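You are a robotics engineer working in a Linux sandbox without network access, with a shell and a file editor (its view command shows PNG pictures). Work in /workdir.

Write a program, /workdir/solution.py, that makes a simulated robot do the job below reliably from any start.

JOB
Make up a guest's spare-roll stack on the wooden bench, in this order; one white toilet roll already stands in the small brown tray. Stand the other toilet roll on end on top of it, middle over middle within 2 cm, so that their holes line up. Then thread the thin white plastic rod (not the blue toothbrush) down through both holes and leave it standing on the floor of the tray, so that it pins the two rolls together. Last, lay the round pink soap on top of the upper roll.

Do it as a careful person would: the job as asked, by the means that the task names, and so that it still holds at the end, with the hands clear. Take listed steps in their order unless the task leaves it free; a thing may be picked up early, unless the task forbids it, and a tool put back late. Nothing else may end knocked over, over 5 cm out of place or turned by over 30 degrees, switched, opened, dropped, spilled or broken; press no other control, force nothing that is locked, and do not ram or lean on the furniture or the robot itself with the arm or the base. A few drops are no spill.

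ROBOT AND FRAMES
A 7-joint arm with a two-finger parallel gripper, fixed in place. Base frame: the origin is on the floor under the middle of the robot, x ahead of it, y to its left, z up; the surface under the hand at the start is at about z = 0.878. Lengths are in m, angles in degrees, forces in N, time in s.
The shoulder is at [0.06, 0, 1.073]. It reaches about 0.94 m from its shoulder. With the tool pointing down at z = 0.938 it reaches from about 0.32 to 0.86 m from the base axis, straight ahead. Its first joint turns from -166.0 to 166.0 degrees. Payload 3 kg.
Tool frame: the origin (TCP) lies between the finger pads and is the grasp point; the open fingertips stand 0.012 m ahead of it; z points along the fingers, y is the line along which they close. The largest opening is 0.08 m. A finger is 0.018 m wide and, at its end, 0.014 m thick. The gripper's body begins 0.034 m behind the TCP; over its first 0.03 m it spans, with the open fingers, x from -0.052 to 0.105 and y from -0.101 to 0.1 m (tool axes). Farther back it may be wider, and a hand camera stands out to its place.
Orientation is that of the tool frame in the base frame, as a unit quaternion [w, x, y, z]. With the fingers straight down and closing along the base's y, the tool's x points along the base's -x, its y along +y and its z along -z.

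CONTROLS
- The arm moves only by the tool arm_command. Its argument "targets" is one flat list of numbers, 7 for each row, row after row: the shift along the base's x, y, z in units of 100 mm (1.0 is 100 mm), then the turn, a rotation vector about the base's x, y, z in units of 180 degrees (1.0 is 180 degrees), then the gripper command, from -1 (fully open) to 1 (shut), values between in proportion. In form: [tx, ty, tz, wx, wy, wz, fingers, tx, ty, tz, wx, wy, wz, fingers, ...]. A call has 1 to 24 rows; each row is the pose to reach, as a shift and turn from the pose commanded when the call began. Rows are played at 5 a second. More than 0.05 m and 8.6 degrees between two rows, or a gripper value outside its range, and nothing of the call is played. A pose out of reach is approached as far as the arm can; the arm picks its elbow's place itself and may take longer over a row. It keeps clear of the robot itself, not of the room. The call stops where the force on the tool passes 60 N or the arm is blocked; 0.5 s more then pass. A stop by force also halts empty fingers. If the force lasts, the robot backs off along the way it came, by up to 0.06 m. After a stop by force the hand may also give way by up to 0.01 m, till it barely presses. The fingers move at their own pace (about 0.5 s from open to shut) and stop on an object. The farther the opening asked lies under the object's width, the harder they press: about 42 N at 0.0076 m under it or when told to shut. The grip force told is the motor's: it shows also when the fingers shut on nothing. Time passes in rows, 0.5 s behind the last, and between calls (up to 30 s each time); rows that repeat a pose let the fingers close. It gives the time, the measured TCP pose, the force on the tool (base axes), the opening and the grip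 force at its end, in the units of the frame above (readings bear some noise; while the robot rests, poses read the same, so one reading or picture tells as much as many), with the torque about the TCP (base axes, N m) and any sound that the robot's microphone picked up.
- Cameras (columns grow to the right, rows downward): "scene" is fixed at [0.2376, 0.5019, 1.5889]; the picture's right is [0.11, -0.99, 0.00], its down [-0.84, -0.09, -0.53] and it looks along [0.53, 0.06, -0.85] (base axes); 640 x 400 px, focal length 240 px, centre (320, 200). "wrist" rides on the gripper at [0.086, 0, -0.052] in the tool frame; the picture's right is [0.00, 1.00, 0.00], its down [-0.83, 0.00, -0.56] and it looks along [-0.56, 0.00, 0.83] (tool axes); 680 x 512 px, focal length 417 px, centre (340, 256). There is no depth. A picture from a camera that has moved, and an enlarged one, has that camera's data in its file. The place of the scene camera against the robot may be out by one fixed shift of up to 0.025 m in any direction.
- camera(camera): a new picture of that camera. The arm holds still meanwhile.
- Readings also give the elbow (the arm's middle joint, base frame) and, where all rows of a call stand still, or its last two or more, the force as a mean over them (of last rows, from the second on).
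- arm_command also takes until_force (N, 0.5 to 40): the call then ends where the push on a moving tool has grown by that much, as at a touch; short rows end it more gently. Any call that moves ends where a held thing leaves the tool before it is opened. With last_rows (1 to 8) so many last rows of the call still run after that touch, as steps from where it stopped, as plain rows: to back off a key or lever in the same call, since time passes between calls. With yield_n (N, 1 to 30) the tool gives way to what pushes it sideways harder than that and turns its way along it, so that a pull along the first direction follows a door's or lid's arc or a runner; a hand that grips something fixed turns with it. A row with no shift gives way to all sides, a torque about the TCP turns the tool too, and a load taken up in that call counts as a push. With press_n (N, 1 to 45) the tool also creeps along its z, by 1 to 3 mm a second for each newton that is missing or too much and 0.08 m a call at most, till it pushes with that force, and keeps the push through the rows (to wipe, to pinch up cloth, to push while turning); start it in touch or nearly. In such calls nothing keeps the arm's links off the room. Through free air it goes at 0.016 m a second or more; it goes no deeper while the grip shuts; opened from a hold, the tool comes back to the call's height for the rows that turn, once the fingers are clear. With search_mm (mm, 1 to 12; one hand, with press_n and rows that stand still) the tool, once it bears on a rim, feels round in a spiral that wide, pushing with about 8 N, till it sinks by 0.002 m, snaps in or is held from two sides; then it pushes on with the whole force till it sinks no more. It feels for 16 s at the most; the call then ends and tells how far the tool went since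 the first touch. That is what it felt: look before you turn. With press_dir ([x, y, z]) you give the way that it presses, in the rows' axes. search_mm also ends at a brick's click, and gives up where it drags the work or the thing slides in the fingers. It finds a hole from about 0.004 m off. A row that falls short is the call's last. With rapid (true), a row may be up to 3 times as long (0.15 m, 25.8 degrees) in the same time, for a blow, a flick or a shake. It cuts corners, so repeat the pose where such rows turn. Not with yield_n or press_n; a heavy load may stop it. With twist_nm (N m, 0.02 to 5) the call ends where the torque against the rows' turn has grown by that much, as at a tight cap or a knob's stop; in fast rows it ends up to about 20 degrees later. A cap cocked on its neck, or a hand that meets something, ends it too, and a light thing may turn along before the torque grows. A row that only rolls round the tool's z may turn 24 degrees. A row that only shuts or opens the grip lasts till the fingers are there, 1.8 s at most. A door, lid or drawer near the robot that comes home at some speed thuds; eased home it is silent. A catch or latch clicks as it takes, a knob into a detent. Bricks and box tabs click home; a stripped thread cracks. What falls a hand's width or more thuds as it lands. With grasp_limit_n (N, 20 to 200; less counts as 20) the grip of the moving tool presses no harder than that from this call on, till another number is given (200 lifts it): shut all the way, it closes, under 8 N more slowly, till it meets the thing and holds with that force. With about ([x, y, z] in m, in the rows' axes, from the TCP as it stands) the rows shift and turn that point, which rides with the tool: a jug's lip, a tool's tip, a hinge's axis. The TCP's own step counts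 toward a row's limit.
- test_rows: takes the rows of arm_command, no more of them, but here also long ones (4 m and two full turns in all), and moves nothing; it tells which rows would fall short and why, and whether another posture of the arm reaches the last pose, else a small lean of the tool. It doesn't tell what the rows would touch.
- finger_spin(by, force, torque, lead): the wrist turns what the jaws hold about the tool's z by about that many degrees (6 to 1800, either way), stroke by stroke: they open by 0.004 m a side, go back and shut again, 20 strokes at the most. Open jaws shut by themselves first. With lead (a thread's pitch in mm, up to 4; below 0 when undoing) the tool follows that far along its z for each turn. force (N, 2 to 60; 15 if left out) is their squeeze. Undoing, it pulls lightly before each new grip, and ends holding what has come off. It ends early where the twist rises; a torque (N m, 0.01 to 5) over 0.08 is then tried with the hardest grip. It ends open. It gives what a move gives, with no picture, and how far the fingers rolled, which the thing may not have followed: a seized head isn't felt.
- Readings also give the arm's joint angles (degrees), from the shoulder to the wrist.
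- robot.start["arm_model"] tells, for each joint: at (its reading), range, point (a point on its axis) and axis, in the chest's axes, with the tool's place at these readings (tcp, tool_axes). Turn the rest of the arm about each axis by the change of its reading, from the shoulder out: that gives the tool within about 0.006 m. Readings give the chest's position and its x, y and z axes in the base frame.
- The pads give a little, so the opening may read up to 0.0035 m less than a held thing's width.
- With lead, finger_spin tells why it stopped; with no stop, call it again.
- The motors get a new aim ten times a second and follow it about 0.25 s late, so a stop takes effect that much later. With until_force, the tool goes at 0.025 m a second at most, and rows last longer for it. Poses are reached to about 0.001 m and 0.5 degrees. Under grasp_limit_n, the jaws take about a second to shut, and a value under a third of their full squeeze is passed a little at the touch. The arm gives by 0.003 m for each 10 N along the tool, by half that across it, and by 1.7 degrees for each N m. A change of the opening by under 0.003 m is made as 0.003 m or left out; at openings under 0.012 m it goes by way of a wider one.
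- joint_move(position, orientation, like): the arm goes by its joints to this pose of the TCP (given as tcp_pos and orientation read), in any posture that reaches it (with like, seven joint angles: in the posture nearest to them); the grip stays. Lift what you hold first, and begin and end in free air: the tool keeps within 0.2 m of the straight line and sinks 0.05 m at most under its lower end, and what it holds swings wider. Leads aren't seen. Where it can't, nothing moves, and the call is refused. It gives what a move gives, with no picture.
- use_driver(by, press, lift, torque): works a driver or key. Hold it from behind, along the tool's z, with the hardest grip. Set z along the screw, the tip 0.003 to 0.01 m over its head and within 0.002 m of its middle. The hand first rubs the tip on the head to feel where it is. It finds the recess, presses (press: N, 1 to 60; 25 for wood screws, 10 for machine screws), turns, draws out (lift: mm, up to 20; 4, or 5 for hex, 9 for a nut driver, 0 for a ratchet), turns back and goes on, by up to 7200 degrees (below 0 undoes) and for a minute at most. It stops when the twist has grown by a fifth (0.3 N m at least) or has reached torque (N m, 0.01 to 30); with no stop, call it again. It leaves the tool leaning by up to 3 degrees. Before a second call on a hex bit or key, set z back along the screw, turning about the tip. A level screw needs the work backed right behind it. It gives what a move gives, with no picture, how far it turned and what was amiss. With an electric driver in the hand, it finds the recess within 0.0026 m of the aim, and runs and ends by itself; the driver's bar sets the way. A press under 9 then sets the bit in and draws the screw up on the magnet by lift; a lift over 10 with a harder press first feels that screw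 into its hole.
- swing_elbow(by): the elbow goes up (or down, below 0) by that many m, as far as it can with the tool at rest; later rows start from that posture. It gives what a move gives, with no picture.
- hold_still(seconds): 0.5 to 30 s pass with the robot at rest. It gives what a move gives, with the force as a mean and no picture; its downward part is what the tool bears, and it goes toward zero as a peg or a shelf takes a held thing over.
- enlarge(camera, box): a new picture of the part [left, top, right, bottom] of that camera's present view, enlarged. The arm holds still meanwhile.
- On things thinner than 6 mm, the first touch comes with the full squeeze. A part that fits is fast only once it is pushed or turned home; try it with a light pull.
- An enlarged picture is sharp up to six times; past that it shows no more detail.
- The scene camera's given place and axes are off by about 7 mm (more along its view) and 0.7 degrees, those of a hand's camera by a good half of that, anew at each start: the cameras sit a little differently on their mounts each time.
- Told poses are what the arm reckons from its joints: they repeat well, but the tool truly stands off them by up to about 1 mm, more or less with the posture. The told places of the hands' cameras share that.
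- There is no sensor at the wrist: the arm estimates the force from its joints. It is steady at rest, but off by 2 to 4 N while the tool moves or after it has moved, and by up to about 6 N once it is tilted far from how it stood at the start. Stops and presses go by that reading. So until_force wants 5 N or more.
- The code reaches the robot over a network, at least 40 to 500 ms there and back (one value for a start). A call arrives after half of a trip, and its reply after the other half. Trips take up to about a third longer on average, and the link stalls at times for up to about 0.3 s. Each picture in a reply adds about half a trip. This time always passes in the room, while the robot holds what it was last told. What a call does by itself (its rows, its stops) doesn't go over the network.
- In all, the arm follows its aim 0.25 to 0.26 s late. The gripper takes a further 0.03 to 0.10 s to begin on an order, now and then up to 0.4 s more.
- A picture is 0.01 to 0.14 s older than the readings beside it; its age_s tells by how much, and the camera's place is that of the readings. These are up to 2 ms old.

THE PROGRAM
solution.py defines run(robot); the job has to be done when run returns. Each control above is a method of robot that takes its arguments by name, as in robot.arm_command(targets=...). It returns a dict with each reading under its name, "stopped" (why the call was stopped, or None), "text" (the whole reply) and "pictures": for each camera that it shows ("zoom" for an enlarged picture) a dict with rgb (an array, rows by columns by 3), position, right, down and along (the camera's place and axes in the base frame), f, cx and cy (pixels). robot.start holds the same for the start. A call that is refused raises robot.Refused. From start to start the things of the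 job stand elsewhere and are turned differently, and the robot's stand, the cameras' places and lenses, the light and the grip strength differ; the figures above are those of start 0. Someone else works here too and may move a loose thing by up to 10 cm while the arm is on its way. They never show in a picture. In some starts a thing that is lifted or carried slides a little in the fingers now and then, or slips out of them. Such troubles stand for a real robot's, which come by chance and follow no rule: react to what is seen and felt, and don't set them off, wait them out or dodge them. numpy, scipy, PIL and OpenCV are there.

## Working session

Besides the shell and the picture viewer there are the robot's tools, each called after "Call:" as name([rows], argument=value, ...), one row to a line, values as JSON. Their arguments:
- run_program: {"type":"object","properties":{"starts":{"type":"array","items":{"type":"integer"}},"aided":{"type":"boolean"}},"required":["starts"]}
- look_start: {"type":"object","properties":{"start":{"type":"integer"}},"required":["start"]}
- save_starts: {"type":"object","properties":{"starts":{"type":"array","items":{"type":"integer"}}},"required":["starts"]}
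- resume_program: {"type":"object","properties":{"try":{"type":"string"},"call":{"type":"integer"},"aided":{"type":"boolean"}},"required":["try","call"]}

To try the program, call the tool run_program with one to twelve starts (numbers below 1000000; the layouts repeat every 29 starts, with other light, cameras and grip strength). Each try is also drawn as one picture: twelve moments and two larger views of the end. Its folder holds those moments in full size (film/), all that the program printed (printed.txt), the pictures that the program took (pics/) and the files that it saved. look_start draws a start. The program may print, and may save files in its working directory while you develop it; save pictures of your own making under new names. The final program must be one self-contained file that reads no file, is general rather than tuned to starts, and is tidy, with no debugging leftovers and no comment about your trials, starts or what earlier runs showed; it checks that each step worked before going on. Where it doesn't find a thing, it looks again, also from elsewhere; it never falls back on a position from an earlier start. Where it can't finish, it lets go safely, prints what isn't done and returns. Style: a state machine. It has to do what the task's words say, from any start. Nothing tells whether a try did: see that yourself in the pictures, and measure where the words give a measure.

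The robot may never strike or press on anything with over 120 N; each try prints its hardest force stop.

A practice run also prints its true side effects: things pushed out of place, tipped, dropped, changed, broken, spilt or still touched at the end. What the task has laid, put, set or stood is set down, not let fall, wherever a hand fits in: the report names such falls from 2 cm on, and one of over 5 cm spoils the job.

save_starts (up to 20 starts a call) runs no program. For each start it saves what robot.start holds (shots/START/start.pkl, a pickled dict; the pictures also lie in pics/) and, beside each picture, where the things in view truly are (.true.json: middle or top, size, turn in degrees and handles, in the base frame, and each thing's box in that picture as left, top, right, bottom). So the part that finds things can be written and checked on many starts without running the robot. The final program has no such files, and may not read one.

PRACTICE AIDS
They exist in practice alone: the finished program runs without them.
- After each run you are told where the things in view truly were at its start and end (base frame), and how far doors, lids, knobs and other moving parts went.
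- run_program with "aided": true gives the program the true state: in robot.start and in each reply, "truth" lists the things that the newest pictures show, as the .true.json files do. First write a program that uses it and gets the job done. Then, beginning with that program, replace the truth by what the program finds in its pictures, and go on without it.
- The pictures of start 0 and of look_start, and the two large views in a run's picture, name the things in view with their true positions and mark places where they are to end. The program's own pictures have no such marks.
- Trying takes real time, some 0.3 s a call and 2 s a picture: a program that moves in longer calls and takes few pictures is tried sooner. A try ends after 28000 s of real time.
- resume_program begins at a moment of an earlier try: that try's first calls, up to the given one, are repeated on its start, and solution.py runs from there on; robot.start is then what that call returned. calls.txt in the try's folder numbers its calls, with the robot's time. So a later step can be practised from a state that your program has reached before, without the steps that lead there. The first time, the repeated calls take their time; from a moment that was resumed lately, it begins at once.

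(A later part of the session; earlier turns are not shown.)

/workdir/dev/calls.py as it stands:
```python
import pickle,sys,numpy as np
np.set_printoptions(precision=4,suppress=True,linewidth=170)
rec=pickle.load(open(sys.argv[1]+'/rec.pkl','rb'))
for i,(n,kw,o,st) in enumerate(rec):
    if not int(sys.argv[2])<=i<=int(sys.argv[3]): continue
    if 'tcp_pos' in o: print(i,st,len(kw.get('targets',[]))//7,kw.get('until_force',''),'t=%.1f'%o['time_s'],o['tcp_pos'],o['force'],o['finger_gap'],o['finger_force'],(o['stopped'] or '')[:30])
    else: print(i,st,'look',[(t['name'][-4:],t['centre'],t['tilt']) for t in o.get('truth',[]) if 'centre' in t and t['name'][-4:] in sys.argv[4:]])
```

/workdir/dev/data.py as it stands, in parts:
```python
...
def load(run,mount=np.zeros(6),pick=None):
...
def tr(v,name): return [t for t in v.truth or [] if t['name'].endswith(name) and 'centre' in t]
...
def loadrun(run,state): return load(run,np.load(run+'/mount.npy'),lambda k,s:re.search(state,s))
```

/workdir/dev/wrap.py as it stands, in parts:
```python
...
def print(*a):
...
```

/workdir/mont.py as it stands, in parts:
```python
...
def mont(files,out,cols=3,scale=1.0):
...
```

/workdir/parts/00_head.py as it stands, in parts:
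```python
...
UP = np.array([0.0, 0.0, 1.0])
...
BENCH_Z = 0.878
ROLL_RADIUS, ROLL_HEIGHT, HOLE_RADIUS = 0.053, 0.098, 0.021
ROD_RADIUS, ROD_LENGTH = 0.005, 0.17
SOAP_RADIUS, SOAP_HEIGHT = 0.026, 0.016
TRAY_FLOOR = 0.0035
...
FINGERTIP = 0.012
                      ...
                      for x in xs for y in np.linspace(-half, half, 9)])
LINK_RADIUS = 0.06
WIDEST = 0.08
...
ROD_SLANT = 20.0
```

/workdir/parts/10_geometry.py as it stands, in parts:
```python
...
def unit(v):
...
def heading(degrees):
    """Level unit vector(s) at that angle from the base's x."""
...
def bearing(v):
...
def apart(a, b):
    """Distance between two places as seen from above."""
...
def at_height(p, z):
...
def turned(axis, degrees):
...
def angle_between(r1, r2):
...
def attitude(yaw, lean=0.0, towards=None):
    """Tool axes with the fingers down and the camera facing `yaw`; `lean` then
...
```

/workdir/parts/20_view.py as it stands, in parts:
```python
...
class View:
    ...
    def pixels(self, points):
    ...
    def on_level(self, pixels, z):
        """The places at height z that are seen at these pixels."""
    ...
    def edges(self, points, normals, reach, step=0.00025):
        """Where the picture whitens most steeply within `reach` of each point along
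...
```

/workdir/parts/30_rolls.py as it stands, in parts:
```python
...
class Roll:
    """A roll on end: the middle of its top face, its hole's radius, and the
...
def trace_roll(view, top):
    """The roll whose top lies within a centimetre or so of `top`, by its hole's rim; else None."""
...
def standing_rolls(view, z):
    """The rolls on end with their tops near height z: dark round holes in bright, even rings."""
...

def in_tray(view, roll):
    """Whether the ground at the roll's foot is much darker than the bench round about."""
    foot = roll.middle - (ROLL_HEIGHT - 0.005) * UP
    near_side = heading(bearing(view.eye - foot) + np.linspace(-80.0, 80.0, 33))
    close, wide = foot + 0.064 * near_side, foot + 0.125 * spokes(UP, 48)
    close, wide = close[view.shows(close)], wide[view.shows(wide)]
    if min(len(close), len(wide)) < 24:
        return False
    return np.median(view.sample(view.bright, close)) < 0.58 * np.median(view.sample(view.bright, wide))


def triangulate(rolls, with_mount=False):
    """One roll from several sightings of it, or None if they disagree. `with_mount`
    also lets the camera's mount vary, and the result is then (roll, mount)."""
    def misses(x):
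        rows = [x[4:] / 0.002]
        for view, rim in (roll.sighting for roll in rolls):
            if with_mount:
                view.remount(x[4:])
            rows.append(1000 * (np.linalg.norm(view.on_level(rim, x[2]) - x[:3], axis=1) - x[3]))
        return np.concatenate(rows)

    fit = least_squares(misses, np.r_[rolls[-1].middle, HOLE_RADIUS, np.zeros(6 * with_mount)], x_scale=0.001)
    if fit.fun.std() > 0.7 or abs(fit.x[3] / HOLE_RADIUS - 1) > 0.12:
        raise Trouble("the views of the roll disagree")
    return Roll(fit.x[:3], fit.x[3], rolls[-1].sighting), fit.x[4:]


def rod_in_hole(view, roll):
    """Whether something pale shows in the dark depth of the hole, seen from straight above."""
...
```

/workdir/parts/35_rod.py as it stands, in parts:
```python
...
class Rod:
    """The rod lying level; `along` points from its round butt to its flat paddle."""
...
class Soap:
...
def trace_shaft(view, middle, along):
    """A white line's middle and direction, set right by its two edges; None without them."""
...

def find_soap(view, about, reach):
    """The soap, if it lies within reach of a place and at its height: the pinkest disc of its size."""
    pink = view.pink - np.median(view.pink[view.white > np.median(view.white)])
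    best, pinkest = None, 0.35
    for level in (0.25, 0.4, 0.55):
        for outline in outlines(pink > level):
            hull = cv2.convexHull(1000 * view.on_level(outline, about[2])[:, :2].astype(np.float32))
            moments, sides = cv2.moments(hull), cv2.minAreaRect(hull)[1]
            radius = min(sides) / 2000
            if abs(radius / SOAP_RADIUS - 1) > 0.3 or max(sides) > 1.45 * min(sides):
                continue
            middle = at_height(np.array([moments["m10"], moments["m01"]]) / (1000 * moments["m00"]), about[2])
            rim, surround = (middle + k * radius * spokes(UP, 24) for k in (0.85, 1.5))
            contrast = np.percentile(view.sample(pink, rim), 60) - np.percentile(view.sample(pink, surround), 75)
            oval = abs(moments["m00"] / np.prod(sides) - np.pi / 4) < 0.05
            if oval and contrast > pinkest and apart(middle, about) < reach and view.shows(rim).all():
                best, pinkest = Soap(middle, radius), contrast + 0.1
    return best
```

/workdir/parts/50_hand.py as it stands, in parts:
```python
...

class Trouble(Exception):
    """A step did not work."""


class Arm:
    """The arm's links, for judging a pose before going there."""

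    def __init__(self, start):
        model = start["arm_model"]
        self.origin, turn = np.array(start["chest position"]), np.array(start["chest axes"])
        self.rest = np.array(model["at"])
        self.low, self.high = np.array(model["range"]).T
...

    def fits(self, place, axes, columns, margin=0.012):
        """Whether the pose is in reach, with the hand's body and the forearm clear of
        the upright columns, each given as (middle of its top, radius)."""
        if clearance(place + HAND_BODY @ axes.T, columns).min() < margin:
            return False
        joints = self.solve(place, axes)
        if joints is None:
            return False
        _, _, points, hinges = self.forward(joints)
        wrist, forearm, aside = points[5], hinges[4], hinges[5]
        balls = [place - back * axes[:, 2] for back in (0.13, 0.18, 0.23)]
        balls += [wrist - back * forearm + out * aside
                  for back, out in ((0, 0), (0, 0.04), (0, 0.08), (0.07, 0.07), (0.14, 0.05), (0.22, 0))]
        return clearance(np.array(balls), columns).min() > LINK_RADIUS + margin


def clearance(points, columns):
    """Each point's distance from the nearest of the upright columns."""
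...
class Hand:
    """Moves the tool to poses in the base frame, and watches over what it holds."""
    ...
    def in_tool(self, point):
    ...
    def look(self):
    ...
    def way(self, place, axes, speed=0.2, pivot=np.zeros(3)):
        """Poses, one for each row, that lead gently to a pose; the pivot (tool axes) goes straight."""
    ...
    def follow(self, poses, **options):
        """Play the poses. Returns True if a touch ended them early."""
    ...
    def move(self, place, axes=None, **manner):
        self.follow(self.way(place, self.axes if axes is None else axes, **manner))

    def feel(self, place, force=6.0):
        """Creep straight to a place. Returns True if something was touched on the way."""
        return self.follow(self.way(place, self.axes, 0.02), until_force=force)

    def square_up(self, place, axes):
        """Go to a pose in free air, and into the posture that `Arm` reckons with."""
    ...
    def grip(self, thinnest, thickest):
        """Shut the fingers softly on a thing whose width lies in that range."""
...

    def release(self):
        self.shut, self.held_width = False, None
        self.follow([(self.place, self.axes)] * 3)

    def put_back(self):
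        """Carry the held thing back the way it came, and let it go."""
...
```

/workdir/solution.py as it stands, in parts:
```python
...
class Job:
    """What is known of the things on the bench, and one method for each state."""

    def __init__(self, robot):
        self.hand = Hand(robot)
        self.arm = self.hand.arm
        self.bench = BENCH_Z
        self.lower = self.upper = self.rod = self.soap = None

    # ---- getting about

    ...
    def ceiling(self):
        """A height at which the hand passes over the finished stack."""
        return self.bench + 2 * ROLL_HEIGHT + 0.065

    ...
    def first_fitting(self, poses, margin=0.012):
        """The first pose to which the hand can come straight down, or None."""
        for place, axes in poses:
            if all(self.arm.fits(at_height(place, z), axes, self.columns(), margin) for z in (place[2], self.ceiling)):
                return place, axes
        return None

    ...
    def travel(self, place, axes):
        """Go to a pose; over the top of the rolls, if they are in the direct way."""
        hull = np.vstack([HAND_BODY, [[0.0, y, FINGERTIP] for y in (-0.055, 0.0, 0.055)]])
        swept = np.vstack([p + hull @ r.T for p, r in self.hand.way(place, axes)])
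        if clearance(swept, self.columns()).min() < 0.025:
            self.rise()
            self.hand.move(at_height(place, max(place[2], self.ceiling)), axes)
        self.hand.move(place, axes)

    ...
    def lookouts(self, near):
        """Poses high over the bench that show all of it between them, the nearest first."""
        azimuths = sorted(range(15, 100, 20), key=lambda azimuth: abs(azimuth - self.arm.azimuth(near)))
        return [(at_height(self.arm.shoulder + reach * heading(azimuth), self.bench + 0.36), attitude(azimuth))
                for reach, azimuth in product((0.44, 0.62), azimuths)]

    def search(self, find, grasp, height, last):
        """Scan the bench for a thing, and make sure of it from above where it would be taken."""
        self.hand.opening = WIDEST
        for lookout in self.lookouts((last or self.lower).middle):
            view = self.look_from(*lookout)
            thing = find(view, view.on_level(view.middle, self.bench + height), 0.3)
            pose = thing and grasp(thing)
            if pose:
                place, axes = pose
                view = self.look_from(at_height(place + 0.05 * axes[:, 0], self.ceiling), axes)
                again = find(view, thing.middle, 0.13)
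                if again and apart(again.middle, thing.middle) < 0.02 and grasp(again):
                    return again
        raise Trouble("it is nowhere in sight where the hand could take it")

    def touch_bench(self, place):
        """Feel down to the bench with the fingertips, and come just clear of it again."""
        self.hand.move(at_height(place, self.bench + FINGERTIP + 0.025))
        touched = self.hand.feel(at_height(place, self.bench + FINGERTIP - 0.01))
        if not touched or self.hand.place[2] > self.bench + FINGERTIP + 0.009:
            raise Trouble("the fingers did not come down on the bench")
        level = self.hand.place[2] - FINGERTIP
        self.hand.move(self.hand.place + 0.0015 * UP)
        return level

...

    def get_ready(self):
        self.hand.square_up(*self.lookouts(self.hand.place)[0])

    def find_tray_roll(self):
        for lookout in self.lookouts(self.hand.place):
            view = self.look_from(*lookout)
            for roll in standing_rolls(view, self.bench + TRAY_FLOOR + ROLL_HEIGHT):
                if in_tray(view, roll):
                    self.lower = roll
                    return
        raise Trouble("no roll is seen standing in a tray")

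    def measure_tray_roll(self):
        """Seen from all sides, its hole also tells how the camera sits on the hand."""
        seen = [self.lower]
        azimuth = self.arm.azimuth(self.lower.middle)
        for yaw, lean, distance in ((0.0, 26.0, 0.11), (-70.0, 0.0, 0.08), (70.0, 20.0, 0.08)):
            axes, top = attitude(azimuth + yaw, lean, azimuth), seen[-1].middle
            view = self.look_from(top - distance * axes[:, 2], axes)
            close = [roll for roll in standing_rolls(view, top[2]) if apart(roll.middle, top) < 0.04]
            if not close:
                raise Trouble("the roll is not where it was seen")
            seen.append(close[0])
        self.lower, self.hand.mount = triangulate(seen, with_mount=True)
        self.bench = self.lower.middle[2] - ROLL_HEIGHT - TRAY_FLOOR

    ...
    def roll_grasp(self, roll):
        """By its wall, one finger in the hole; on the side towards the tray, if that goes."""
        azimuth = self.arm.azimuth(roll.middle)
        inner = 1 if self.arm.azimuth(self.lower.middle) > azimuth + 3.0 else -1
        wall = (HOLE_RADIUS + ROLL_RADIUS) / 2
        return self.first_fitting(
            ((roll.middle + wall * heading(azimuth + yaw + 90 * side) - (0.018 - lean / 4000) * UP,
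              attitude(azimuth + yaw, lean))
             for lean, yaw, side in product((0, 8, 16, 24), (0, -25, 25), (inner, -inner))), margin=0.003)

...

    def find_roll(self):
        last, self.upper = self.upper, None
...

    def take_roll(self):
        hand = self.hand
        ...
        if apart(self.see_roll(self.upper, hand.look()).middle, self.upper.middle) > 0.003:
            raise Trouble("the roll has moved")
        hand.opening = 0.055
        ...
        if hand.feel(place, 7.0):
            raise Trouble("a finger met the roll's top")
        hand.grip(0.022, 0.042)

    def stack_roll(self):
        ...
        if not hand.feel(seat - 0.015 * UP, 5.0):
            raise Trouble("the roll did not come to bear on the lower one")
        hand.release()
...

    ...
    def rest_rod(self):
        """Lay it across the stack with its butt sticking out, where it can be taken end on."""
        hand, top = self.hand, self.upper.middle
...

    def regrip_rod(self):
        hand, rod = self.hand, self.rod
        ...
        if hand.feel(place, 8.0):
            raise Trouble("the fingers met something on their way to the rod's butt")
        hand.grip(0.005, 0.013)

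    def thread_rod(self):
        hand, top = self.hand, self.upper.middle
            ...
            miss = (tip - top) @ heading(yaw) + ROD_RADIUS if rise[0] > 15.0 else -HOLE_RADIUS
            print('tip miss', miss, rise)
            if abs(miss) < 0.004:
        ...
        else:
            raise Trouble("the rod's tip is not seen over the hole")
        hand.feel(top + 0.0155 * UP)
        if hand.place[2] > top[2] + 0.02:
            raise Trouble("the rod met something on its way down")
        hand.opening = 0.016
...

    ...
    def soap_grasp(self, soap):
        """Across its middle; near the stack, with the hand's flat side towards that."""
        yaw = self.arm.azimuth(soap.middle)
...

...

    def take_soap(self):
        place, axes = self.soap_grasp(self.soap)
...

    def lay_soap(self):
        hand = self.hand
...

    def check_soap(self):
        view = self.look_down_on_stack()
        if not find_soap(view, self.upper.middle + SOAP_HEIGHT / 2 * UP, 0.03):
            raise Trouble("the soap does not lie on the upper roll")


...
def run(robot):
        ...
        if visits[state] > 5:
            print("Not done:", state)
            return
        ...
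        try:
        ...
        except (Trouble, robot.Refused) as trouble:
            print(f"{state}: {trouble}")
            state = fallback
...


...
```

```bash
cd /workdir; cat > at.sh <<'EOF'
# at.sh run state before after names...
d=runs/$1; n=$(grep -m1 -B1 "^$2:" $d/log.txt | head -1 | sed -E 's/.*#([0-9]+).*/\1/'); python3 dev/calls.py $d $((n-$3)) $((n+$4)) "${@:5}"
EOF
bash at.sh 010_start5 take_rod 3 1 ' rod'; echo; bash at.sh 010_start6 stack_roll 8 4 roll; echo; bash at.sh 010_start9 check_stack 7 0 roll; echo; bash at.sh 010_start1 rest_rod 6 8 ' rod'; echo;  bash at.sh 010_start8 rest_rod 5 7 ' rod'
```

```text
37 take_rod 7  t=61.7 [0.5706, 0.3325, 0.9297] [0.0, 1.2, 1.3] 0.0436 0.0 
38 take_rod look [(' rod', [0.565, 0.386, 0.888], 90)]
39 take_rod 1  t=62.8 [0.57, 0.332, 0.9205] [1.0, 1.6, 1.9] 0.0316 0.1 
40 take_rod 10 6.0 t=64.8 [0.5707, 0.3326, 0.9045] [-0.1, 1.1, 1.9] 0.032 0.1 stopped in row 7: the force on
41 take_rod 3  t=66.1 [0.5708, 0.3325, 0.9045] [-0.1, 1.2, 0.8] 0.0316 0.0 

22 take_roll 3  t=28.2 [0.1802, 0.7123, 1.0] [0.4, -0.9, 0.8] 0.0551 0.1 
23 take_roll 12 7.0 t=31.2 [0.1794, 0.7121, 0.9601] [0.3, -0.5, 0.5] 0.0551 0.2 
24 take_roll 4  t=34.1 [0.1795, 0.7118, 0.9601] [0.6, 0.8, 0.4] 0.0304 13.2 
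25 stack_roll 4  t=35.5 [0.1796, 0.7114, 0.9799] [-1.0, 1.1, -2.0] 0.0289 17.4 
26 stack_roll 6  t=37.3 [0.1798, 0.7116, 1.0952] [1.0, 0.2, 0.1] 0.0289 17.3 
27 stack_roll 5  t=38.9 [0.2412, 0.6087, 1.094] [0.9, 0.5, 1.8] 0.0289 16.4 
28 stack_roll look [('roll', [0.209, 0.623, 1.063], 0), ('roll', [0.321, 0.573, 0.933], 0)]
29 stack_roll 6  t=40.9 [0.3534, 0.5591, 1.0878] [0.7, -2.3, -1.2] 0.0289 17.0 
30 stack_roll 11 5.0 t=43.6 [0.3531, 0.5587, 1.0548] [-0.5, -3.9, 13.4] 0.0289 17.1 
31 stack_roll 24  t=49.0 [0.1794, 0.711, 1.0322] [0.3, 0.4, 0.1] 0.0289 17.0 
32 stack_roll 7  t=51.0 [0.1796, 0.7117, 0.9603] [1.4, 1.0, 1.3] 0.0289 16.6 
33 stack_roll 3  t=52.5 [0.1797, 0.7117, 0.96] [0.3, -0.3, 1.5] 0.0547 0.1 
34 stack_roll 6  t=54.3 [0.1791, 0.7115, 1.1436] [0.0, 1.1, 0.0] 0.0547 0.1 

27 stack_roll 6  t=41.9 [0.3783, 0.4996, 1.0946] [-0.3, 2.2, -1.2] 0.0308 17.3 
28 stack_roll 11 5.0 t=44.4 [0.3785, 0.4999, 1.071] [-0.1, 0.6, -0.8] 0.0308 16.7 stopped in row 9: the force on
29 stack_roll 3  t=45.9 [0.3786, 0.4999, 1.0711] [-0.3, 0.5, -0.2] 0.0547 0.0 
30 stack_roll 5  t=47.6 [0.3779, 0.4998, 1.1313] [0.4, 0.2, -3.8] 0.0547 0.1 
31 check_stack 5  t=49.3 [0.3568, 0.5302, 1.15] [1.0, -1.2, 0.4] 0.0798 0.1 
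32 check_stack look [('roll', [0.357, 0.53, 1.04], 0), ('roll', [0.356, 0.53, 0.942], 0)]
33 check_stack 22  t=54.8 [0.3088, 0.5206, 1.2037] [2.5, 0.9, -1.1] 0.0798 0.0 
34 check_stack look [('roll', [0.357, 0.53, 1.04], 0), ('roll', [0.356, 0.53, 0.942], 0)]

44 take_rod 10 6.0 t=78.1 [0.4855, 0.3619, 0.8946] [-0.1, 0.0, -0.6] 0.0295 0.1 stopped in row 9: the force on
45 take_rod 1  t=79.1 [0.4857, 0.3617, 0.8956] [0.1, 0.2, -1.3] 0.0295 0.1 
46 take_rod 4  t=81.5 [0.4857, 0.3617, 0.8956] [0.0, 0.1, -1.4] 0.0088 19.0 
47 rest_rod 4  t=83.7 [0.4861, 0.3612, 0.9311] [1.0, -1.6, -0.3] 0.0088 17.7 
48 rest_rod 24  t=89.3 [0.4862, 0.3614, 0.9308] [-0.6, -1.8, -0.7] 0.0088 17.6 
49 rest_rod 2  t=90.5 [0.4856, 0.3611, 0.9315] [-0.2, -1.8, -1.0] 0.0088 18.0 
50 rest_rod 7  t=91.8 [0.4855, 0.3609, 1.0052] [1.0, -1.5, -1.1] 0.0 21.9 stopped in row 3: the held thi
51 rest_rod 3  t=93.4 [0.4856, 0.3609, 1.0054] [0.4, -1.0, -0.8] 0.03 0.0 
52 rest_rod 5  t=95.2 [0.4856, 0.3602, 1.1446] [-0.9, -0.5, -0.6] 0.03 0.0 
53 check_rod 12  t=98.4 [0.2837, 0.543, 1.1957] [0.0, -1.2, -0.4] 0.0797 0.0 
54 check_rod look [(' rod', [0.485, 0.362, 0.887], 90)]
55 find_rod 24  t=104.6 [0.4181, 0.2581, 1.2432] [-0.9, -0.7, -0.5] 0.0797 0.2 
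56 find_rod 1  t=105.6 [0.4204, 0.2525, 1.2432] [-1.2, -2.2, -1.3] 0.0797 0.1 
57 find_rod look [(' rod', [0.485, 0.362, 0.887], 90)]
58 find_rod 15  t=110.0 [0.5252, 0.3302, 1.1447] [0.2, -0.6, -1.1] 0.0797 0.0 

49 take_rod 1  t=83.2 [0.5464, 0.3214, 0.9154] [-0.7, 0.3, 0.9] 0.0318 0.1 
50 take_rod 10 6.0 t=86.0 [0.5461, 0.3208, 0.8914] [-2.3, -0.8, 1.0] 0.0288 0.3 stopped in row 9: the force on
51 take_rod 1  t=87.0 [0.5453, 0.3197, 0.8922] [-2.3, -0.7, -0.4] 0.0288 0.1 
52 take_rod 4  t=89.6 [0.5454, 0.3197, 0.8921] [-2.3, -0.7, -0.4] 0.0087 21.5 
53 rest_rod 4  t=91.2 [0.5455, 0.32, 0.9278] [-0.8, -1.5, -0.9] 0.0087 21.5 
54 rest_rod 24  t=96.9 [0.5458, 0.3209, 0.9281] [-0.9, -0.1, -0.5] 0.0 25.9 stopped in row 24: the held th
55 rest_rod 3  t=98.5 [0.5457, 0.3204, 0.9278] [-1.1, 0.1, -0.7] 0.03 0.0 
56 rest_rod 7  t=100.7 [0.5453, 0.3211, 1.1395] [-1.1, -0.3, -0.8] 0.03 0.1 
57 check_rod 12  t=103.9 [0.3395, 0.5001, 1.1913] [0.2, -1.1, -1.4] 0.0801 0.0 
58 check_rod look [(' rod', [0.547, 0.322, 0.884], 90)]
59 find_rod 24  t=110.1 [0.4207, 0.2532, 1.2382] [-0.3, 0.1, -0.8] 0.0801 0.0 
60 find_rod look [(' rod', [0.547, 0.322, 0.884], 90)]
61 find_rod 13  t=114.2 [0.5757, 0.2807, 1.1396] [0.1, -1.5, 1.4] 0.0801 0.1 
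```

```bash
cd /workdir; cat > dev/f10.py <<'EOF'
exec(open('dev/data.py').read())
ims=[]
for run in sorted(glob.glob('runs/01[0]_*'))+sorted(glob.glob('runs/009_*')):
    vs=loadrun(run,'check_stack'); vs=vs[-2:] if '010' in run else vs[:2]; top=max([np.array(t['centre']) for t in tr(vs[0],'roll')],key=lambda c:c[2])+0.049*UP
    R=[standing_rolls(v,top[2])[0] for v in vs]
    print(run,[(((r.middle-top)*1000).round(1),round(float(r.hole*1000),1),len(r.sighting[1])) for r in R])
    if run.endswith('start9'):
      for r in R:
        v,px=r.sighting; c=v.pixels(top).astype(int); im=cv2.resize(v.picture['rgb'][c[1]-90:c[1]+90,c[0]-90:c[0]+90,::-1],None,fx=3,fy=3)
        for p in px: cv2.circle(im,tuple(((p-c+90.5)*3).astype(int)),2,(0,255,0),-1)
        ims.append(im)
mont(ims,'v/a.png',2,1.0)
EOF
python3 dev/f10.py
```

```text
runs/010_start1 [(array([ 0.7,  0.6, -0. ]), 21.3, 48), (array([-0.1,  0.1, -0. ]), 21.3, 48)]
runs/010_start10 [(array([ 0.6,  0.1, -0. ]), 21.0, 48), (array([-0.4,  0.3,  0. ]), 21.0, 48)]
runs/010_start2 [(array([-0.6, -1. , -0. ]), 21.0, 46), (array([ 0.1, -0.2,  0. ]), 21.0, 48)]
runs/010_start5 [(array([0.5, 0. , 0. ]), 21.0, 46), (array([ 0.6,  0.6, -0. ]), 21.0, 48)]
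runs/010_start6 [(array([ 1.9,  1.3, -0. ]), 21.0, 48), (array([-1. , -0.3,  0. ]), 21.0, 46)]
runs/010_start7 [(array([-0.1, -0.3,  0. ]), 20.7, 48), (array([-0.7, -0.1,  0. ]), 20.8, 48)]
runs/010_start8 [(array([-0.3,  0.1,  0. ]), 21.2, 48), (array([0.8, 0.1, 0. ]), 21.2, 48)]
runs/010_start9 [(array([ 1.6,  0.2, -0. ]), 21.0, 48), (array([-0.6,  0.3, -0. ]), 20.9, 48)]
runs/009_start0 [(array([-0. ,  0.6,  0. ]), 21.0, 48), (array([-0.3,  0.2, -0. ]), 21.2, 48)]
runs/009_start3 [(array([ 1. ,  0.9, -0. ]), 21.1, 44), (array([1. , 1.6, 0. ]), 21.3, 47)]
runs/009_start4 [(array([ 3.1,  0.3, -0. ]), 21.0, 47), (array([ 2.5, -0.1,  0. ]), 20.9, 48)]
runs/009_start5 [(array([ 1.2,  0.4, -0. ]), 20.7, 47), (array([ 0.7, -0.7,  0. ]), 20.9, 46)]
```

View /workdir/v/a.png

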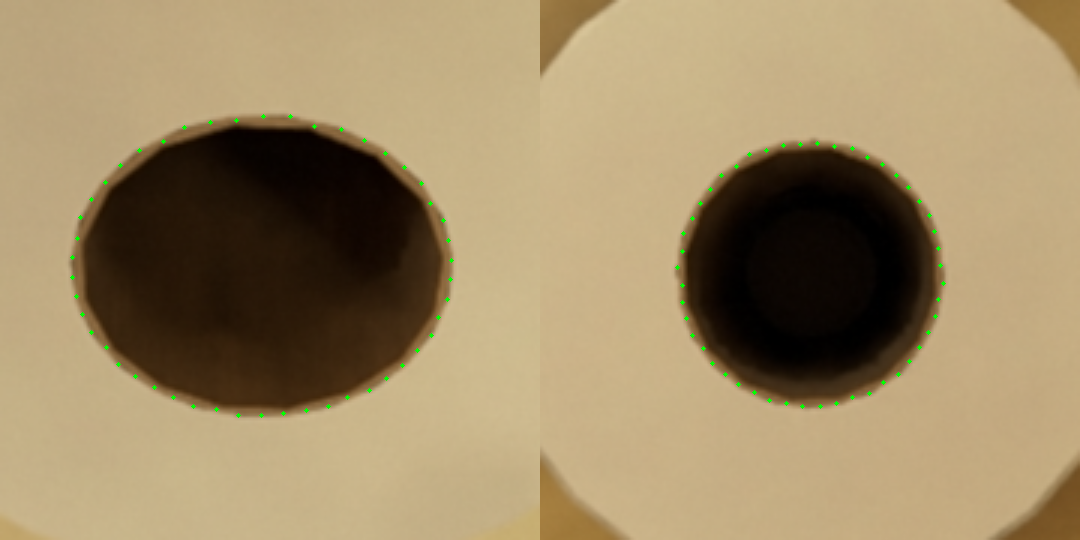

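```bash
cd /workdir; python3 - <<'EOF'
s=open('parts/00_head.py').read()
s+='''

class Trouble(Exception):
    """A step did not work."""


def require(value, complaint):
    if not value:
        raise Trouble(complaint)
    return value
'''
open('parts/00_head.py','w').write(s)

s=open('parts/50_hand.py').read()
s=s.replace('''class Trouble(Exception):
    """A step did not work."""


''','')
s=s.replace('''    def feel(self, place, force=6.0):
        """Creep straight to a place. Returns True if something was touched on the way."""
        return self.follow(self.way(place, self.axes, 0.02), until_force=force)
''','''    def feel(self, place, expected=0.0, force=6.0):
        """Creep straight to a place, and tell whether something was met. The force reading
        wanders, so a touch before the last `expected` metres has to be felt twice."""
        forward, free = unit(place - self.place), np.array(self.reading["force"])
        for attempt in range(4):
            before = self.place
            if not self.follow(self.way(place, self.axes, 0.02), until_force=force):
                return (free - self.reading["force"]) @ forward > force + 2.0
            if np.linalg.norm(place - self.place) < expected or attempt and np.linalg.norm(self.place - before) < 0.004:
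                break
        return True
''')
open('parts/50_hand.py','w').write(s)

s=open('parts/30_rolls.py').read()
s=s.replace('''    """One roll from several sightings of it, or None if they disagree. `with_mount`
    also lets the camera's mount vary, and the result is then (roll, mount)."""''','''    """The roll that agrees with several sightings of it and, if asked for, the
    camera's mount under which they agree best."""''')
s=s.replace('''    if fit.fun.std() > 0.7 or abs(fit.x[3] / HOLE_RADIUS - 1) > 0.12:
        raise Trouble("the views of the roll disagree")
''','''    require(fit.fun.std() < 1.5 and abs(fit.x[3] / HOLE_RADIUS - 1) < 0.12, "the views of the roll disagree")
''')
open('parts/30_rolls.py','w').write(s)
EOF
cat > parts/60_job.py <<'EOF'


# ---------------------------------------------------------------- the job

class Job:
    """What is known of the things on the bench, and one method for each state.
    A state raises Trouble where it fails, and may name the state to go on with."""

    def __init__(self, robot):
        self.hand = Hand(robot)
        self.arm = self.hand.arm
        self.bench = BENCH_Z
        self.lower = self.upper = self.rod = self.soap = None

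    # ---- getting about

    @property
    def ceiling(self):
        """A height at which the hand passes over the finished stack."""
        return self.bench + 2 * ROLL_HEIGHT + 0.065

    def columns(self):
        rolls = [(roll.middle, ROLL_RADIUS) for roll in (self.lower, self.upper) if roll]
        return rolls + [(self.bench * UP, np.inf)]

    def first_fitting(self, poses, margin=0.01):
        """The first pose to which the hand can come straight down, or None."""
        for place, axes in poses:
            heights = np.linspace(place[2], self.ceiling, 4)
            if all(self.arm.fits(at_height(place, z), axes, self.columns(), margin) for z in heights):
                return place, axes
        return None

    def rise(self):
        if self.hand.place[2] < self.ceiling - 0.005:
            self.hand.move(at_height(self.hand.place, self.ceiling))

    def travel(self, place, axes):
        """Go to a pose; over the top of the rolls, if they are in the direct way."""
        poses, columns = self.hand.way(place, axes), self.columns()
        tips = np.vstack([p + OPEN_FINGERTIPS @ r.T for p, r in poses])
        if clearance(tips, columns).min() < 0.025 or not all(self.arm.fits(*pose, columns, 0.02) for pose in poses):
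            self.rise()
            self.hand.move(at_height(place, max(place[2], self.ceiling)), axes)
        self.hand.move(place, axes)

    def look_from(self, place, axes):
        self.travel(place, axes)
        return self.hand.look()

    def look_down_on_stack(self):
        self.hand.opening = WIDEST
        eye = self.lower.middle + (ROLL_HEIGHT + 0.2) * UP
        axes = attitude(self.arm.azimuth(eye) + 130.0, -30.0)
        return self.look_from(eye - axes @ self.hand.eye, axes)

    def lookouts(self, near):
        """Poses high over the bench that show all of it between them, the nearest first."""
        azimuths = sorted(range(15, 100, 20), key=lambda azimuth: abs(azimuth - self.arm.azimuth(near)))
        return [(at_height(self.arm.shoulder + reach * heading(azimuth), self.bench + 0.36), attitude(azimuth))
                for reach, azimuth in product((0.44, 0.62), azimuths)]

    def search(self, find, grasp, height, last):
        """Scan the bench for a thing, and make sure of it from above where it would be
        taken. Returns the thing and that view."""
        self.hand.opening = WIDEST
        for lookout in self.lookouts((last or self.lower).middle):
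            view = self.look_from(*lookout)
            thing = find(view, view.on_level(view.middle, self.bench + height), 0.3)
            pose = thing and grasp(thing)
            if pose:
                place, axes = pose
                view = self.look_from(at_height(place + 0.05 * axes[:, 0], self.ceiling), axes)
                again = find(view, thing.middle, 0.13)
                if again and apart(again.middle, thing.middle) < 0.025:
                    return again, view
        raise Trouble("it is nowhere in sight where the hand could take it")

    def touch_ground(self, place):
        """Feel for the ground, which the fingertips should meet at that place, and come
        just clear of it again. Returns by how much it lay higher."""
        hand = self.hand
        hand.move(place + 0.022 * UP)
        touched = hand.feel(place - 0.01 * UP, expected=0.014)
        higher = hand.place[2] - place[2]
        require(touched and higher < 0.01, "the fingers did not come down on the bench")
        hand.move(hand.place + 0.0015 * UP)
        return higher

    def lay_on_stack(self, place, axes):
        """Set a light thing down on the stack, which is soft and is not to be pressed."""
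        self.travel(place + 0.045 * UP, axes)
        self.hand.move(place + 0.01 * UP, speed=0.1)
        self.hand.feel(place, expected=0.003, force=5.0)
        self.hand.release()
        self.rise()

    def let_go(self):
        self.hand.put_back()
        self.rise()

    def withdraw(self):
        self.travel(*self.lookouts(self.hand.place)[0])

    # ---- the tray's roll

    def get_ready(self):
        self.hand.square_up(*self.lookouts(self.hand.place)[0])

    def find_tray_roll(self):
        for lookout in self.lookouts(self.hand.place):
            view = self.look_from(*lookout)
            for roll in standing_rolls(view, self.bench + TRAY_FLOOR + ROLL_HEIGHT):
                if in_tray(view, roll):
                    self.lower = roll
                    return
        raise Trouble("no roll is seen standing in a tray")

    def measure_tray_roll(self):
        """Seen from several sides, its hole also tells how the camera sits on the hand."""
        seen, azimuth = [self.lower], self.arm.azimuth(self.lower.middle)
        for yaw, lean, distance in ((0.0, 26.0, 0.11), (-70.0, 0.0, 0.08), (70.0, 20.0, 0.08)):
            axes, top = attitude(azimuth + yaw, lean, azimuth), seen[-1].middle
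            seen.append(roll_near(self.look_from(top - distance * axes[:, 2], axes), top))
        self.lower, self.hand.mount = triangulate(seen, with_mount=True)
        self.bench = self.lower.middle[2] - ROLL_HEIGHT - TRAY_FLOOR

    # ---- the spare roll

    def spare_roll_in(self, view, about, reach):
        for roll in standing_rolls(view, about[2]):
            if apart(roll.middle, about) < reach and apart(roll.middle, self.lower.middle) > 1.5 * ROLL_RADIUS:
                return roll
        return None

    def roll_grasp(self, roll):
        """By its wall, one finger in the hole; on the side towards the tray, if that goes."""
        azimuth = self.arm.azimuth(roll.middle)
        inner = 90 if self.arm.azimuth(self.lower.middle) > azimuth else -90
        wall = (HOLE_RADIUS + ROLL_RADIUS) / 2
        poses = ((roll.middle + wall * heading(azimuth + yaw + side) - depth * UP, attitude(azimuth + yaw, lean))
                 for (lean, depth), yaw, side in product(((0, 0.018), (8, 0.016), (16, 0.014), (24, 0.012)),
                                                         (0, -25, 25), (inner, -inner)))
        return self.first_fitting(poses, margin=0.003)

    def find_roll(self):
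        last, self.upper = self.upper, None
        self.upper, _ = self.search(self.spare_roll_in, self.roll_grasp, ROLL_HEIGHT, last)

    def take_roll(self):
        hand = self.hand
        place, axes = require(self.roll_grasp(self.upper), "the hand cannot get at the roll")
        closer = roll_near(self.look_from(place + 0.06 * UP, axes), self.upper.middle)
        roll, _ = triangulate([self.upper, closer])
        place, self.upper = place + roll.middle - self.upper.middle, roll
        hand.move(place + 0.04 * UP)
        require(apart(roll_near(hand.look(), roll.middle).middle, roll.middle) < 0.004, "the roll has moved")
        hand.release(0.055)
        require(not hand.feel(place, force=7.0), "a finger met the roll's top")
        hand.grip(0.022, 0.042)

    def stack_roll(self):
        hand = self.hand
        foot = hand.in_tool(self.upper.middle - ROLL_HEIGHT * UP)
        axes = turned(UP, self.arm.azimuth(self.lower.middle) - self.arm.azimuth(self.upper.middle)) @ hand.axes
        beside = self.lower.middle - axes @ foot + 0.14 * np.sign(foot[1]) * axes[:, 1] + 0.03 * UP
        hand.move(hand.place + 0.02 * UP, speed=0.05)
        hand.move(at_height(hand.place, beside[2]), speed=0.12)
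        hand.move(beside, axes, speed=0.15)
        self.lower = roll_near(hand.look(), self.lower.middle)
        seat = self.lower.middle - axes @ foot
        hand.move(seat + 0.022 * UP, speed=0.15)
        require(hand.feel(seat - 0.015 * UP, expected=0.018, force=5.0), "the roll did not come to bear")
        if hand.place[2] < seat[2] - 0.007:
            hand.move(hand.place + 0.005 * UP)
        hand.release()
        hand.move(hand.place + 0.06 * UP, speed=0.1)

    def check_stack(self):
        top = self.lower.middle + ROLL_HEIGHT * UP
        aslant = roll_near(self.look_from(top + 0.06 * UP, attitude(self.arm.azimuth(top))), top)
        self.upper, _ = triangulate([aslant, roll_near(self.look_down_on_stack(), top)])
        rod_in_hole(self.upper.sighting[0], self.upper)
        return "take_roll" if apart(self.upper.middle, top) > 0.009 else None

    # ---- the rod

    def rod_grasp(self, rod):
        """Across it, as near its middle as the stack and the soap allow."""
        soap = [(self.soap.middle + SOAP_HEIGHT * UP, self.soap.radius)] if self.soap else []
        fingers = np.outer([-0.022, 0.022], np.cross(UP, rod.along))
        spots = [rod.middle + shift * rod.along for shift in (0.0, -0.02, 0.02, -0.04, 0.038, -0.07, 0.07)]
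        spots = [spot for spot in spots if clearance(spot + fingers, soap).min() > 0.014]
        return self.first_fitting((spot + (FINGERTIP - ROD_RADIUS) * UP, attitude(bearing(rod.along) + flip, lean))
                                  for spot, lean, flip in product(spots, (0, 12, -12, -24), (0, 180)))

    def butt_grasp(self, rod):
        """End on, for a rod that lies across the stack; None if it does not lie well for that."""
        place, axes = rod.butt + 0.001 * UP, attitude(bearing(rod.along), 90.0 - ROD_SLANT)
        sticks_out = apart(rod.butt, self.upper.middle) > ROLL_RADIUS + 0.025
        handy = rod.along @ heading(self.arm.azimuth(self.upper.middle) + 70.0) > np.cos(np.radians(30.0))
        return (place, axes) if sticks_out and handy and self.arm.fits(place, axes, self.columns(), 0.01) else None

    def find_rod(self):
        self.rod, view = self.search(find_rod, self.rod_grasp, ROD_RADIUS, self.rod)
        self.soap = find_soap(view, at_height(self.rod.middle, self.bench + SOAP_HEIGHT / 2), 0.3)

    def take_rod(self):
        hand, rod = self.hand, self.rod
        place, axes = require(self.rod_grasp(rod), "the hand cannot get at the rod")
        hand.release(0.026)
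        if rod.middle[2] > self.upper.middle[2]:
            self.travel(place + 0.035 * UP, axes)
            hand.feel(place + 0.002 * UP, expected=0.004)
        else:
            shaft = trace_shaft(self.look_from(place + 0.035 * UP, axes), rod.middle, rod.along)
            require(shaft and shaft[1] @ rod.along > 0.995, "the rod has moved")
            rod.middle = shaft[0] + self.touch_ground(place + shaft[0] - rod.middle) * UP
        hand.grip(0.005, 0.021)

    def rest_rod(self):
        """Lay it across the stack with its butt sticking out, where it can be taken end on."""
        hand, top = self.hand, self.upper.middle
        along = heading(self.arm.azimuth(top) + 80.0)
        axes = turned(UP, bearing(along) - bearing(self.rod.along)) @ hand.axes
        place = top - 0.015 * along + ROD_RADIUS * UP - axes @ hand.in_tool(self.rod.middle)
        hand.move(hand.place + 0.035 * UP, speed=0.06)
        self.travel(hand.place, axes)
        self.lay_on_stack(place, axes)

    def regrip_rod(self):
        hand, along = self.hand, self.rod.along
        place, axes = self.butt_grasp(self.rod)
        hand.release(0.03)
        hand.move(place - 0.035 * along + 0.07 * UP, axes)
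        hand.move(place - 0.03 * along)
        require(not hand.feel(place, force=8.0), "the fingers met something on their way to the rod's butt")
        hand.grip(0.005, 0.013)

    def thread_rod(self):
        hand, top = self.hand, self.upper.middle
        yaw, slant = self.arm.azimuth(top) + 150.0, ROD_SLANT
        length = np.linalg.norm(hand.in_tool(self.rod.butt + self.rod.length * self.rod.along))
        hand.move(hand.place + 0.03 * UP, speed=0.06)
        for _ in range(4):
            axes = attitude(yaw, -slant)
            hand.move(top + (length + 0.012) * UP, axes, pivot=-length * UP @ axes)
            view = hand.look()
            edge, rise = view.edges(top[None], heading(yaw), HOLE_RADIUS + 0.005)
            tip = view.on_level(view.pixels(edge[0]), top[2] + 0.012)
            miss = (tip - top) @ heading(yaw) + ROD_RADIUS if rise[0] > 15.0 else -HOLE_RADIUS
            print('tip miss', miss, rise)
            if abs(miss) < 0.004:
                break
            slant += np.degrees(miss / length)
        else:
            raise Trouble("the rod's tip is not seen over the hole")
        hand.feel(top + 0.0155 * UP, expected=0.004)
        require(hand.place[2] < top[2] + 0.02, "the rod met something on its way down")
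        hand.release(0.016)
        hand.release(0.0)  # spread in the hole's mouth, the fingertips could take the roll along
        self.rise()

    def check_rod(self):
        view = self.look_down_on_stack()
        self.upper = roll_near(view, self.upper.middle)
        rod = find_rod(view, self.upper.middle + ROD_RADIUS * UP, 0.13)
        if rod and apart(rod.middle, self.upper.middle) < ROLL_RADIUS:
            self.rod = rod
            return "regrip_rod" if self.butt_grasp(rod) else "take_rod"
        return None if rod_in_hole(view, self.upper) else "find_rod"

    # ---- the soap

    def soap_grasp(self, soap):
        """Across its middle; near the stack, with the hand's flat side towards that."""
        yaw = self.arm.azimuth(soap.middle)
        if apart(soap.middle, self.upper.middle) < 0.2:
            yaw = bearing(self.upper.middle - soap.middle)
        place = soap.middle + (FINGERTIP - SOAP_HEIGHT / 2) * UP
        return self.first_fitting((place, attitude(yaw + turn, lean))
                                  for lean, turn in product((0, 10, 17, -25), (0, -25, 25, -50, 50, -90, 90, 180)))

    def find_soap(self):
        self.soap, _ = self.search(find_soap, self.soap_grasp, SOAP_HEIGHT / 2, self.soap)

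    def take_soap(self):
        soap = self.soap
        place, axes = require(self.soap_grasp(soap), "the hand cannot get at the soap")
        require(find_soap(self.look_from(place + 0.04 * UP, axes), soap.middle, 0.007), "the soap has moved")
        soap.middle = soap.middle + self.touch_ground(place) * UP
        self.hand.grip(1.5 * soap.radius, 2.4 * soap.radius)

    def lay_soap(self):
        hand = self.hand
        seat, held = self.upper.middle + SOAP_HEIGHT / 2 * UP, hand.in_tool(self.soap.middle)
        turns = [turned(UP, turn) @ hand.axes for turn in (0, -30, 30, -60, 60, -120, 120, 180)]
        pose = self.first_fitting([(seat - axes @ held, axes) for axes in turns], margin=0.005)
        require(pose, "the hand cannot bring the soap onto the stack")
        hand.move(hand.place + 0.03 * UP, speed=0.06)
        self.lay_on_stack(*pose)

    def check_soap(self):
        soap = find_soap(self.look_down_on_stack(), self.upper.middle + SOAP_HEIGHT / 2 * UP, 0.04)
        require(soap, "the soap does not lie on the upper roll")


# state: (the next one, the one to fall back on after trouble)
STATES = {
    "get_ready": ("find_tray_roll", "find_tray_roll"),
    "find_tray_roll": ("measure_tray_roll", "get_ready"),
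    "measure_tray_roll": ("find_roll", "find_tray_roll"),
    "find_roll": ("take_roll", "check_stack"),
    "take_roll": ("stack_roll", "find_roll"),
    "stack_roll": ("check_stack", "check_stack"),
    "check_stack": ("find_rod", "find_roll"),
    "find_rod": ("take_rod", "check_rod"),
    "take_rod": ("rest_rod", "find_rod"),
    "rest_rod": ("check_rod", "check_rod"),
    "regrip_rod": ("thread_rod", "check_rod"),
    "thread_rod": ("check_rod", "check_rod"),
    "check_rod": ("find_soap", "check_stack"),
    "find_soap": ("take_soap", "check_soap"),
    "take_soap": ("lay_soap", "find_soap"),
    "lay_soap": ("check_soap", "check_soap"),
    "check_soap": ("withdraw", "find_soap"),
    "withdraw": ("done", "done"),
}


def run(robot):
    job, state, visits = Job(robot), "get_ready", Counter()
    while state != "done":
        visits[state] += 1
        if visits[state] > (3 if state.startswith('find') else 8):
            print("Not done:", state)
            return
        onward, fallback = STATES[state]
        try:
            state = getattr(job, state)() or onward
        except (Trouble, robot.Refused) as trouble:
            print(f"{state}: {trouble}")
            state = fallback
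            job.let_go()
    print("Done")
EOF
python3 - <<'EOF'
s=open('/workdir/parts/50_hand.py').read()
s=s.replace('''    def release(self):
        self.shut, self.held_width = False, None
''','''    def release(self, opening=None):
        """Set the fingers to an opening, or back to the one they had before the grip."""
        self.opening = self.opening if opening is None else opening
        self.shut, self.held_width = False, None
''').replace("columns, margin=0.012)","columns, margin)")
s=s.replace('''        self.follow(self.way(place, self.axes if axes is None else axes, **manner))
''','''        axes = self.axes if axes is None else axes
        if np.linalg.norm(place - self.place) > 0.001 or angle_between(axes, self.axes) > 0.5:
            self.follow(self.way(place, axes, **manner))
''')
open('/workdir/parts/50_hand.py','w').write(s)
s=open('/workdir/parts/00_head.py').read()
s=s.replace("LINK_RADIUS = 0.06","OPEN_FINGERTIPS = np.array([[0.0, y, FINGERTIP] for y in (-0.055, 0.0, 0.055)])\nLINK_RADIUS = 0.06")
open('/workdir/parts/00_head.py','w').write(s)
s=open('/workdir/parts/30_rolls.py').read()
s=s.replace('''def in_tray''','''def roll_near(view, top):
    """The roll whose top is at this place, or no more than its radius off."""
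    close = [roll for roll in standing_rolls(view, top[2]) if apart(roll.middle, top) < ROLL_RADIUS]
    return require(close[0] if close else trace_roll(view, top), "the roll is not seen in its place")


def in_tray''')
open('/workdir/parts/30_rolls.py','w').write(s)
EOF
cat > dev/cover.py <<'EOF'
exec(open('dev/data.py').read())
import types,collections
rng=np.random.default_rng(0); cnt=collections.Counter(); L=[]
for s in range(29):
    T={}
    for f in glob.glob(f'shots/{s}/pics/*.true.json'):
        t=json.load(open(f)); t=t if isinstance(t,list) else t['things']
        for x in t:
            if 'centre' in x: T[x['name'],tuple(x['centre'])]=x
    g=lambda n:sorted([x for x in T.values() if x['name'].endswith(n)],key=lambda x:x['centre'][2])
    if len(g('roll'))<2 or not g('rod') or not g('soap'): continue
    job=Job(types.SimpleNamespace(start=pickle.load(open(f'shots/{s}/start.pkl','rb'))))
    sp,lo=[np.array(x['centre'])+0.049*UP for x in g('roll')]; job.lower=Roll(lo,.021,None); job.bench=sp[2]-0.098
    tw=g('roll')[1]['yaw']; intray=lambda P,m:((np.abs((P-lo)@heading(tw))<0.08+m)&(np.abs((P-lo)@heading(tw+90))<0.06+m)).any(); off=lambda p:(p-lo)@heading(tw)>0.10
    for k in range(13):
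        d=heading(k*30.+rng.uniform(0,30))*0.1*(k>0)
        def note(n,pose,p):
            lean=None if pose is None else round(np.degrees(np.arcsin(-pose[1][2,0])))
            cnt[n,lean]+=1
            if pose is None: L.append((n,s,k,round(apart(p,job.arm.shoulder),2),round(apart(p,lo),3),round((bearing(p-lo)-job.arm.azimuth(lo)+180)%360-180)))
        if not intray(sp+d,0.053) and not off(sp+d): job.upper=Roll(sp+d,.021,None); note('roll',job.roll_grasp(job.upper),sp+d)
        job.upper=Roll(lo+0.098*UP,.021,None); c=np.array(g('soap')[0]['centre']); job.soap=Soap(c,0.026)
        r=Rod(g('rod')[0]['centre']+d,heading(g('rod')[0]['yaw']+90),0.17); P=r.middle+np.outer(np.linspace(-.085,.085,18),r.along)
        if not intray(P,0.005) and not off(r.middle) and min(apart(p,c) for p in P)>0.035: note('rod',job.rod_grasp(r),r.middle)
        if not intray(c+d,0.027) and not off(c+d): note('soap',job.soap_grasp(Soap(c+d,0.026)),c+d)
print(sorted(cnt.items(),key=str)); print(sorted(L))
EOF
time python3 dev/cover.py
```

```text
[(('rod', -24), 6), (('rod', 0), 237), (('rod', 12), 26), (('roll', 0), 152), (('roll', 16), 33), (('roll', 24), 28), (('roll', 8), 46), (('roll', None), 29), (('soap', -25), 8), (('soap', 0), 196), (('soap', 10), 39), (('soap', 17), 29), (('soap', None), 30)]
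[('roll', 1, 2, 0.85, 0.293, 46), ('roll', 3, 1, 0.89, 0.313, 35), ('roll', 3, 2, 0.91, 0.34, 40), ('roll', 3, 3, 0.9, 0.365, 50), ('roll', 3, 4, 0.88, 0.365, 56), ('roll', 3, 12, 0.84, 0.248, 30), ('roll', 4, 2, 0.86, 0.311, 50), ('roll', 4, 3, 0.85, 0.331, 56), ('roll', 7, 2, 0.87, 0.375, 53), ('roll', 7, 3, 0.86, 0.396, 61), ('roll', 9, 2, 0.84, 0.301, 47), ('roll', 11, 1, 0.87, 0.282, 55), ('roll', 11, 2, 0.9, 0.35, 62), ('roll', 11, 3, 0.9, 0.354, 63), ('roll', 11, 4, 0.86, 0.384, 76), ('roll', 14, 1, 0.85, 0.308, 47), ('roll', 14, 2, 0.87, 0.351, 53), ('roll', 14, 3, 0.87, 0.365, 56), ('roll', 14, 4, 0.85, 0.383, 65), ('roll', 21, 1, 0.86, 0.24, 39), ('roll', 21, 2, 0.86, 0.276, 50), ('roll', 21, 3, 0.85, 0.289, 59), ('roll', 24, 1, 0.86, 0.31, 54), ('roll', 24, 2, 0.88, 0.357, 61), ('roll', 24, 3, 0.87, 0.372, 64), ('roll', 27, 1, 0.88, 0.317, 54), ('roll', 27, 2, 0.9, 0.364, 60), ('roll', 27, 3, 0.89, 0.377, 63), ('roll', 27, 4, 0.87, 0.395, 71), ('soap', 2, 1, 0.57, 0.097, -102), ('soap', 5, 2, 0.8, 0.234, -53), ('soap', 5, 3, 0.78, 0.212, -54), ('soap', 5, 4, 0.74, 0.176, -58), ('soap', 9, 1, 0.77, 0.223, -51), ('soap', 9, 2, 0.76, 0.214, -49), ('soap', 9, 3, 0.73, 0.155, -41), ('soap', 9, 6, 0.58, 0.1, -108), ('soap', 11, 1, 0.85, 0.264, -57), ('soap', 11, 2, 0.84, 0.207, -44), ('soap', 11, 3, 0.84, 0.2, -43), ('soap', 11, 6, 0.67, 0.112, -100), ('soap', 11, 7, 0.66, 0.12, -102), ('soap', 11, 12, 0.84, 0.279, -64), ('soap', 16, 5, 0.6, 0.143, -93), ('soap', 21, 2, 0.62, 0.092, -120), ('soap', 22, 1, 0.84, 0.255, -54), ('soap', 22, 2, 0.83, 0.222, -48), ('soap', 22, 3, 0.82, 0.197, -45), ('soap', 22, 4, 0.76, 0.13, -47), ('soap', 22, 6, 0.66, 0.112, -97), ('soap', 25, 0, 0.62, 0.145, -73), ('soap', 25, 3, 0.69, 0.144, -33), ('soap', 26, 3, 0.68, 0.139, -46), ('soap',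 26, 6, 0.55, 0.101, -114), ('soap', 27, 1, 0.81, 0.256, -60), ('soap', 27, 2, 0.8, 0.208, -53), ('soap', 27, 3, 0.78, 0.185, -51), ('soap', 27, 5, 0.66, 0.103, -91), ('soap', 28, 1, 0.6, 0.135, -103)]
real	0m14.074s
user	0m14.066s
sys	0m0.081s
```

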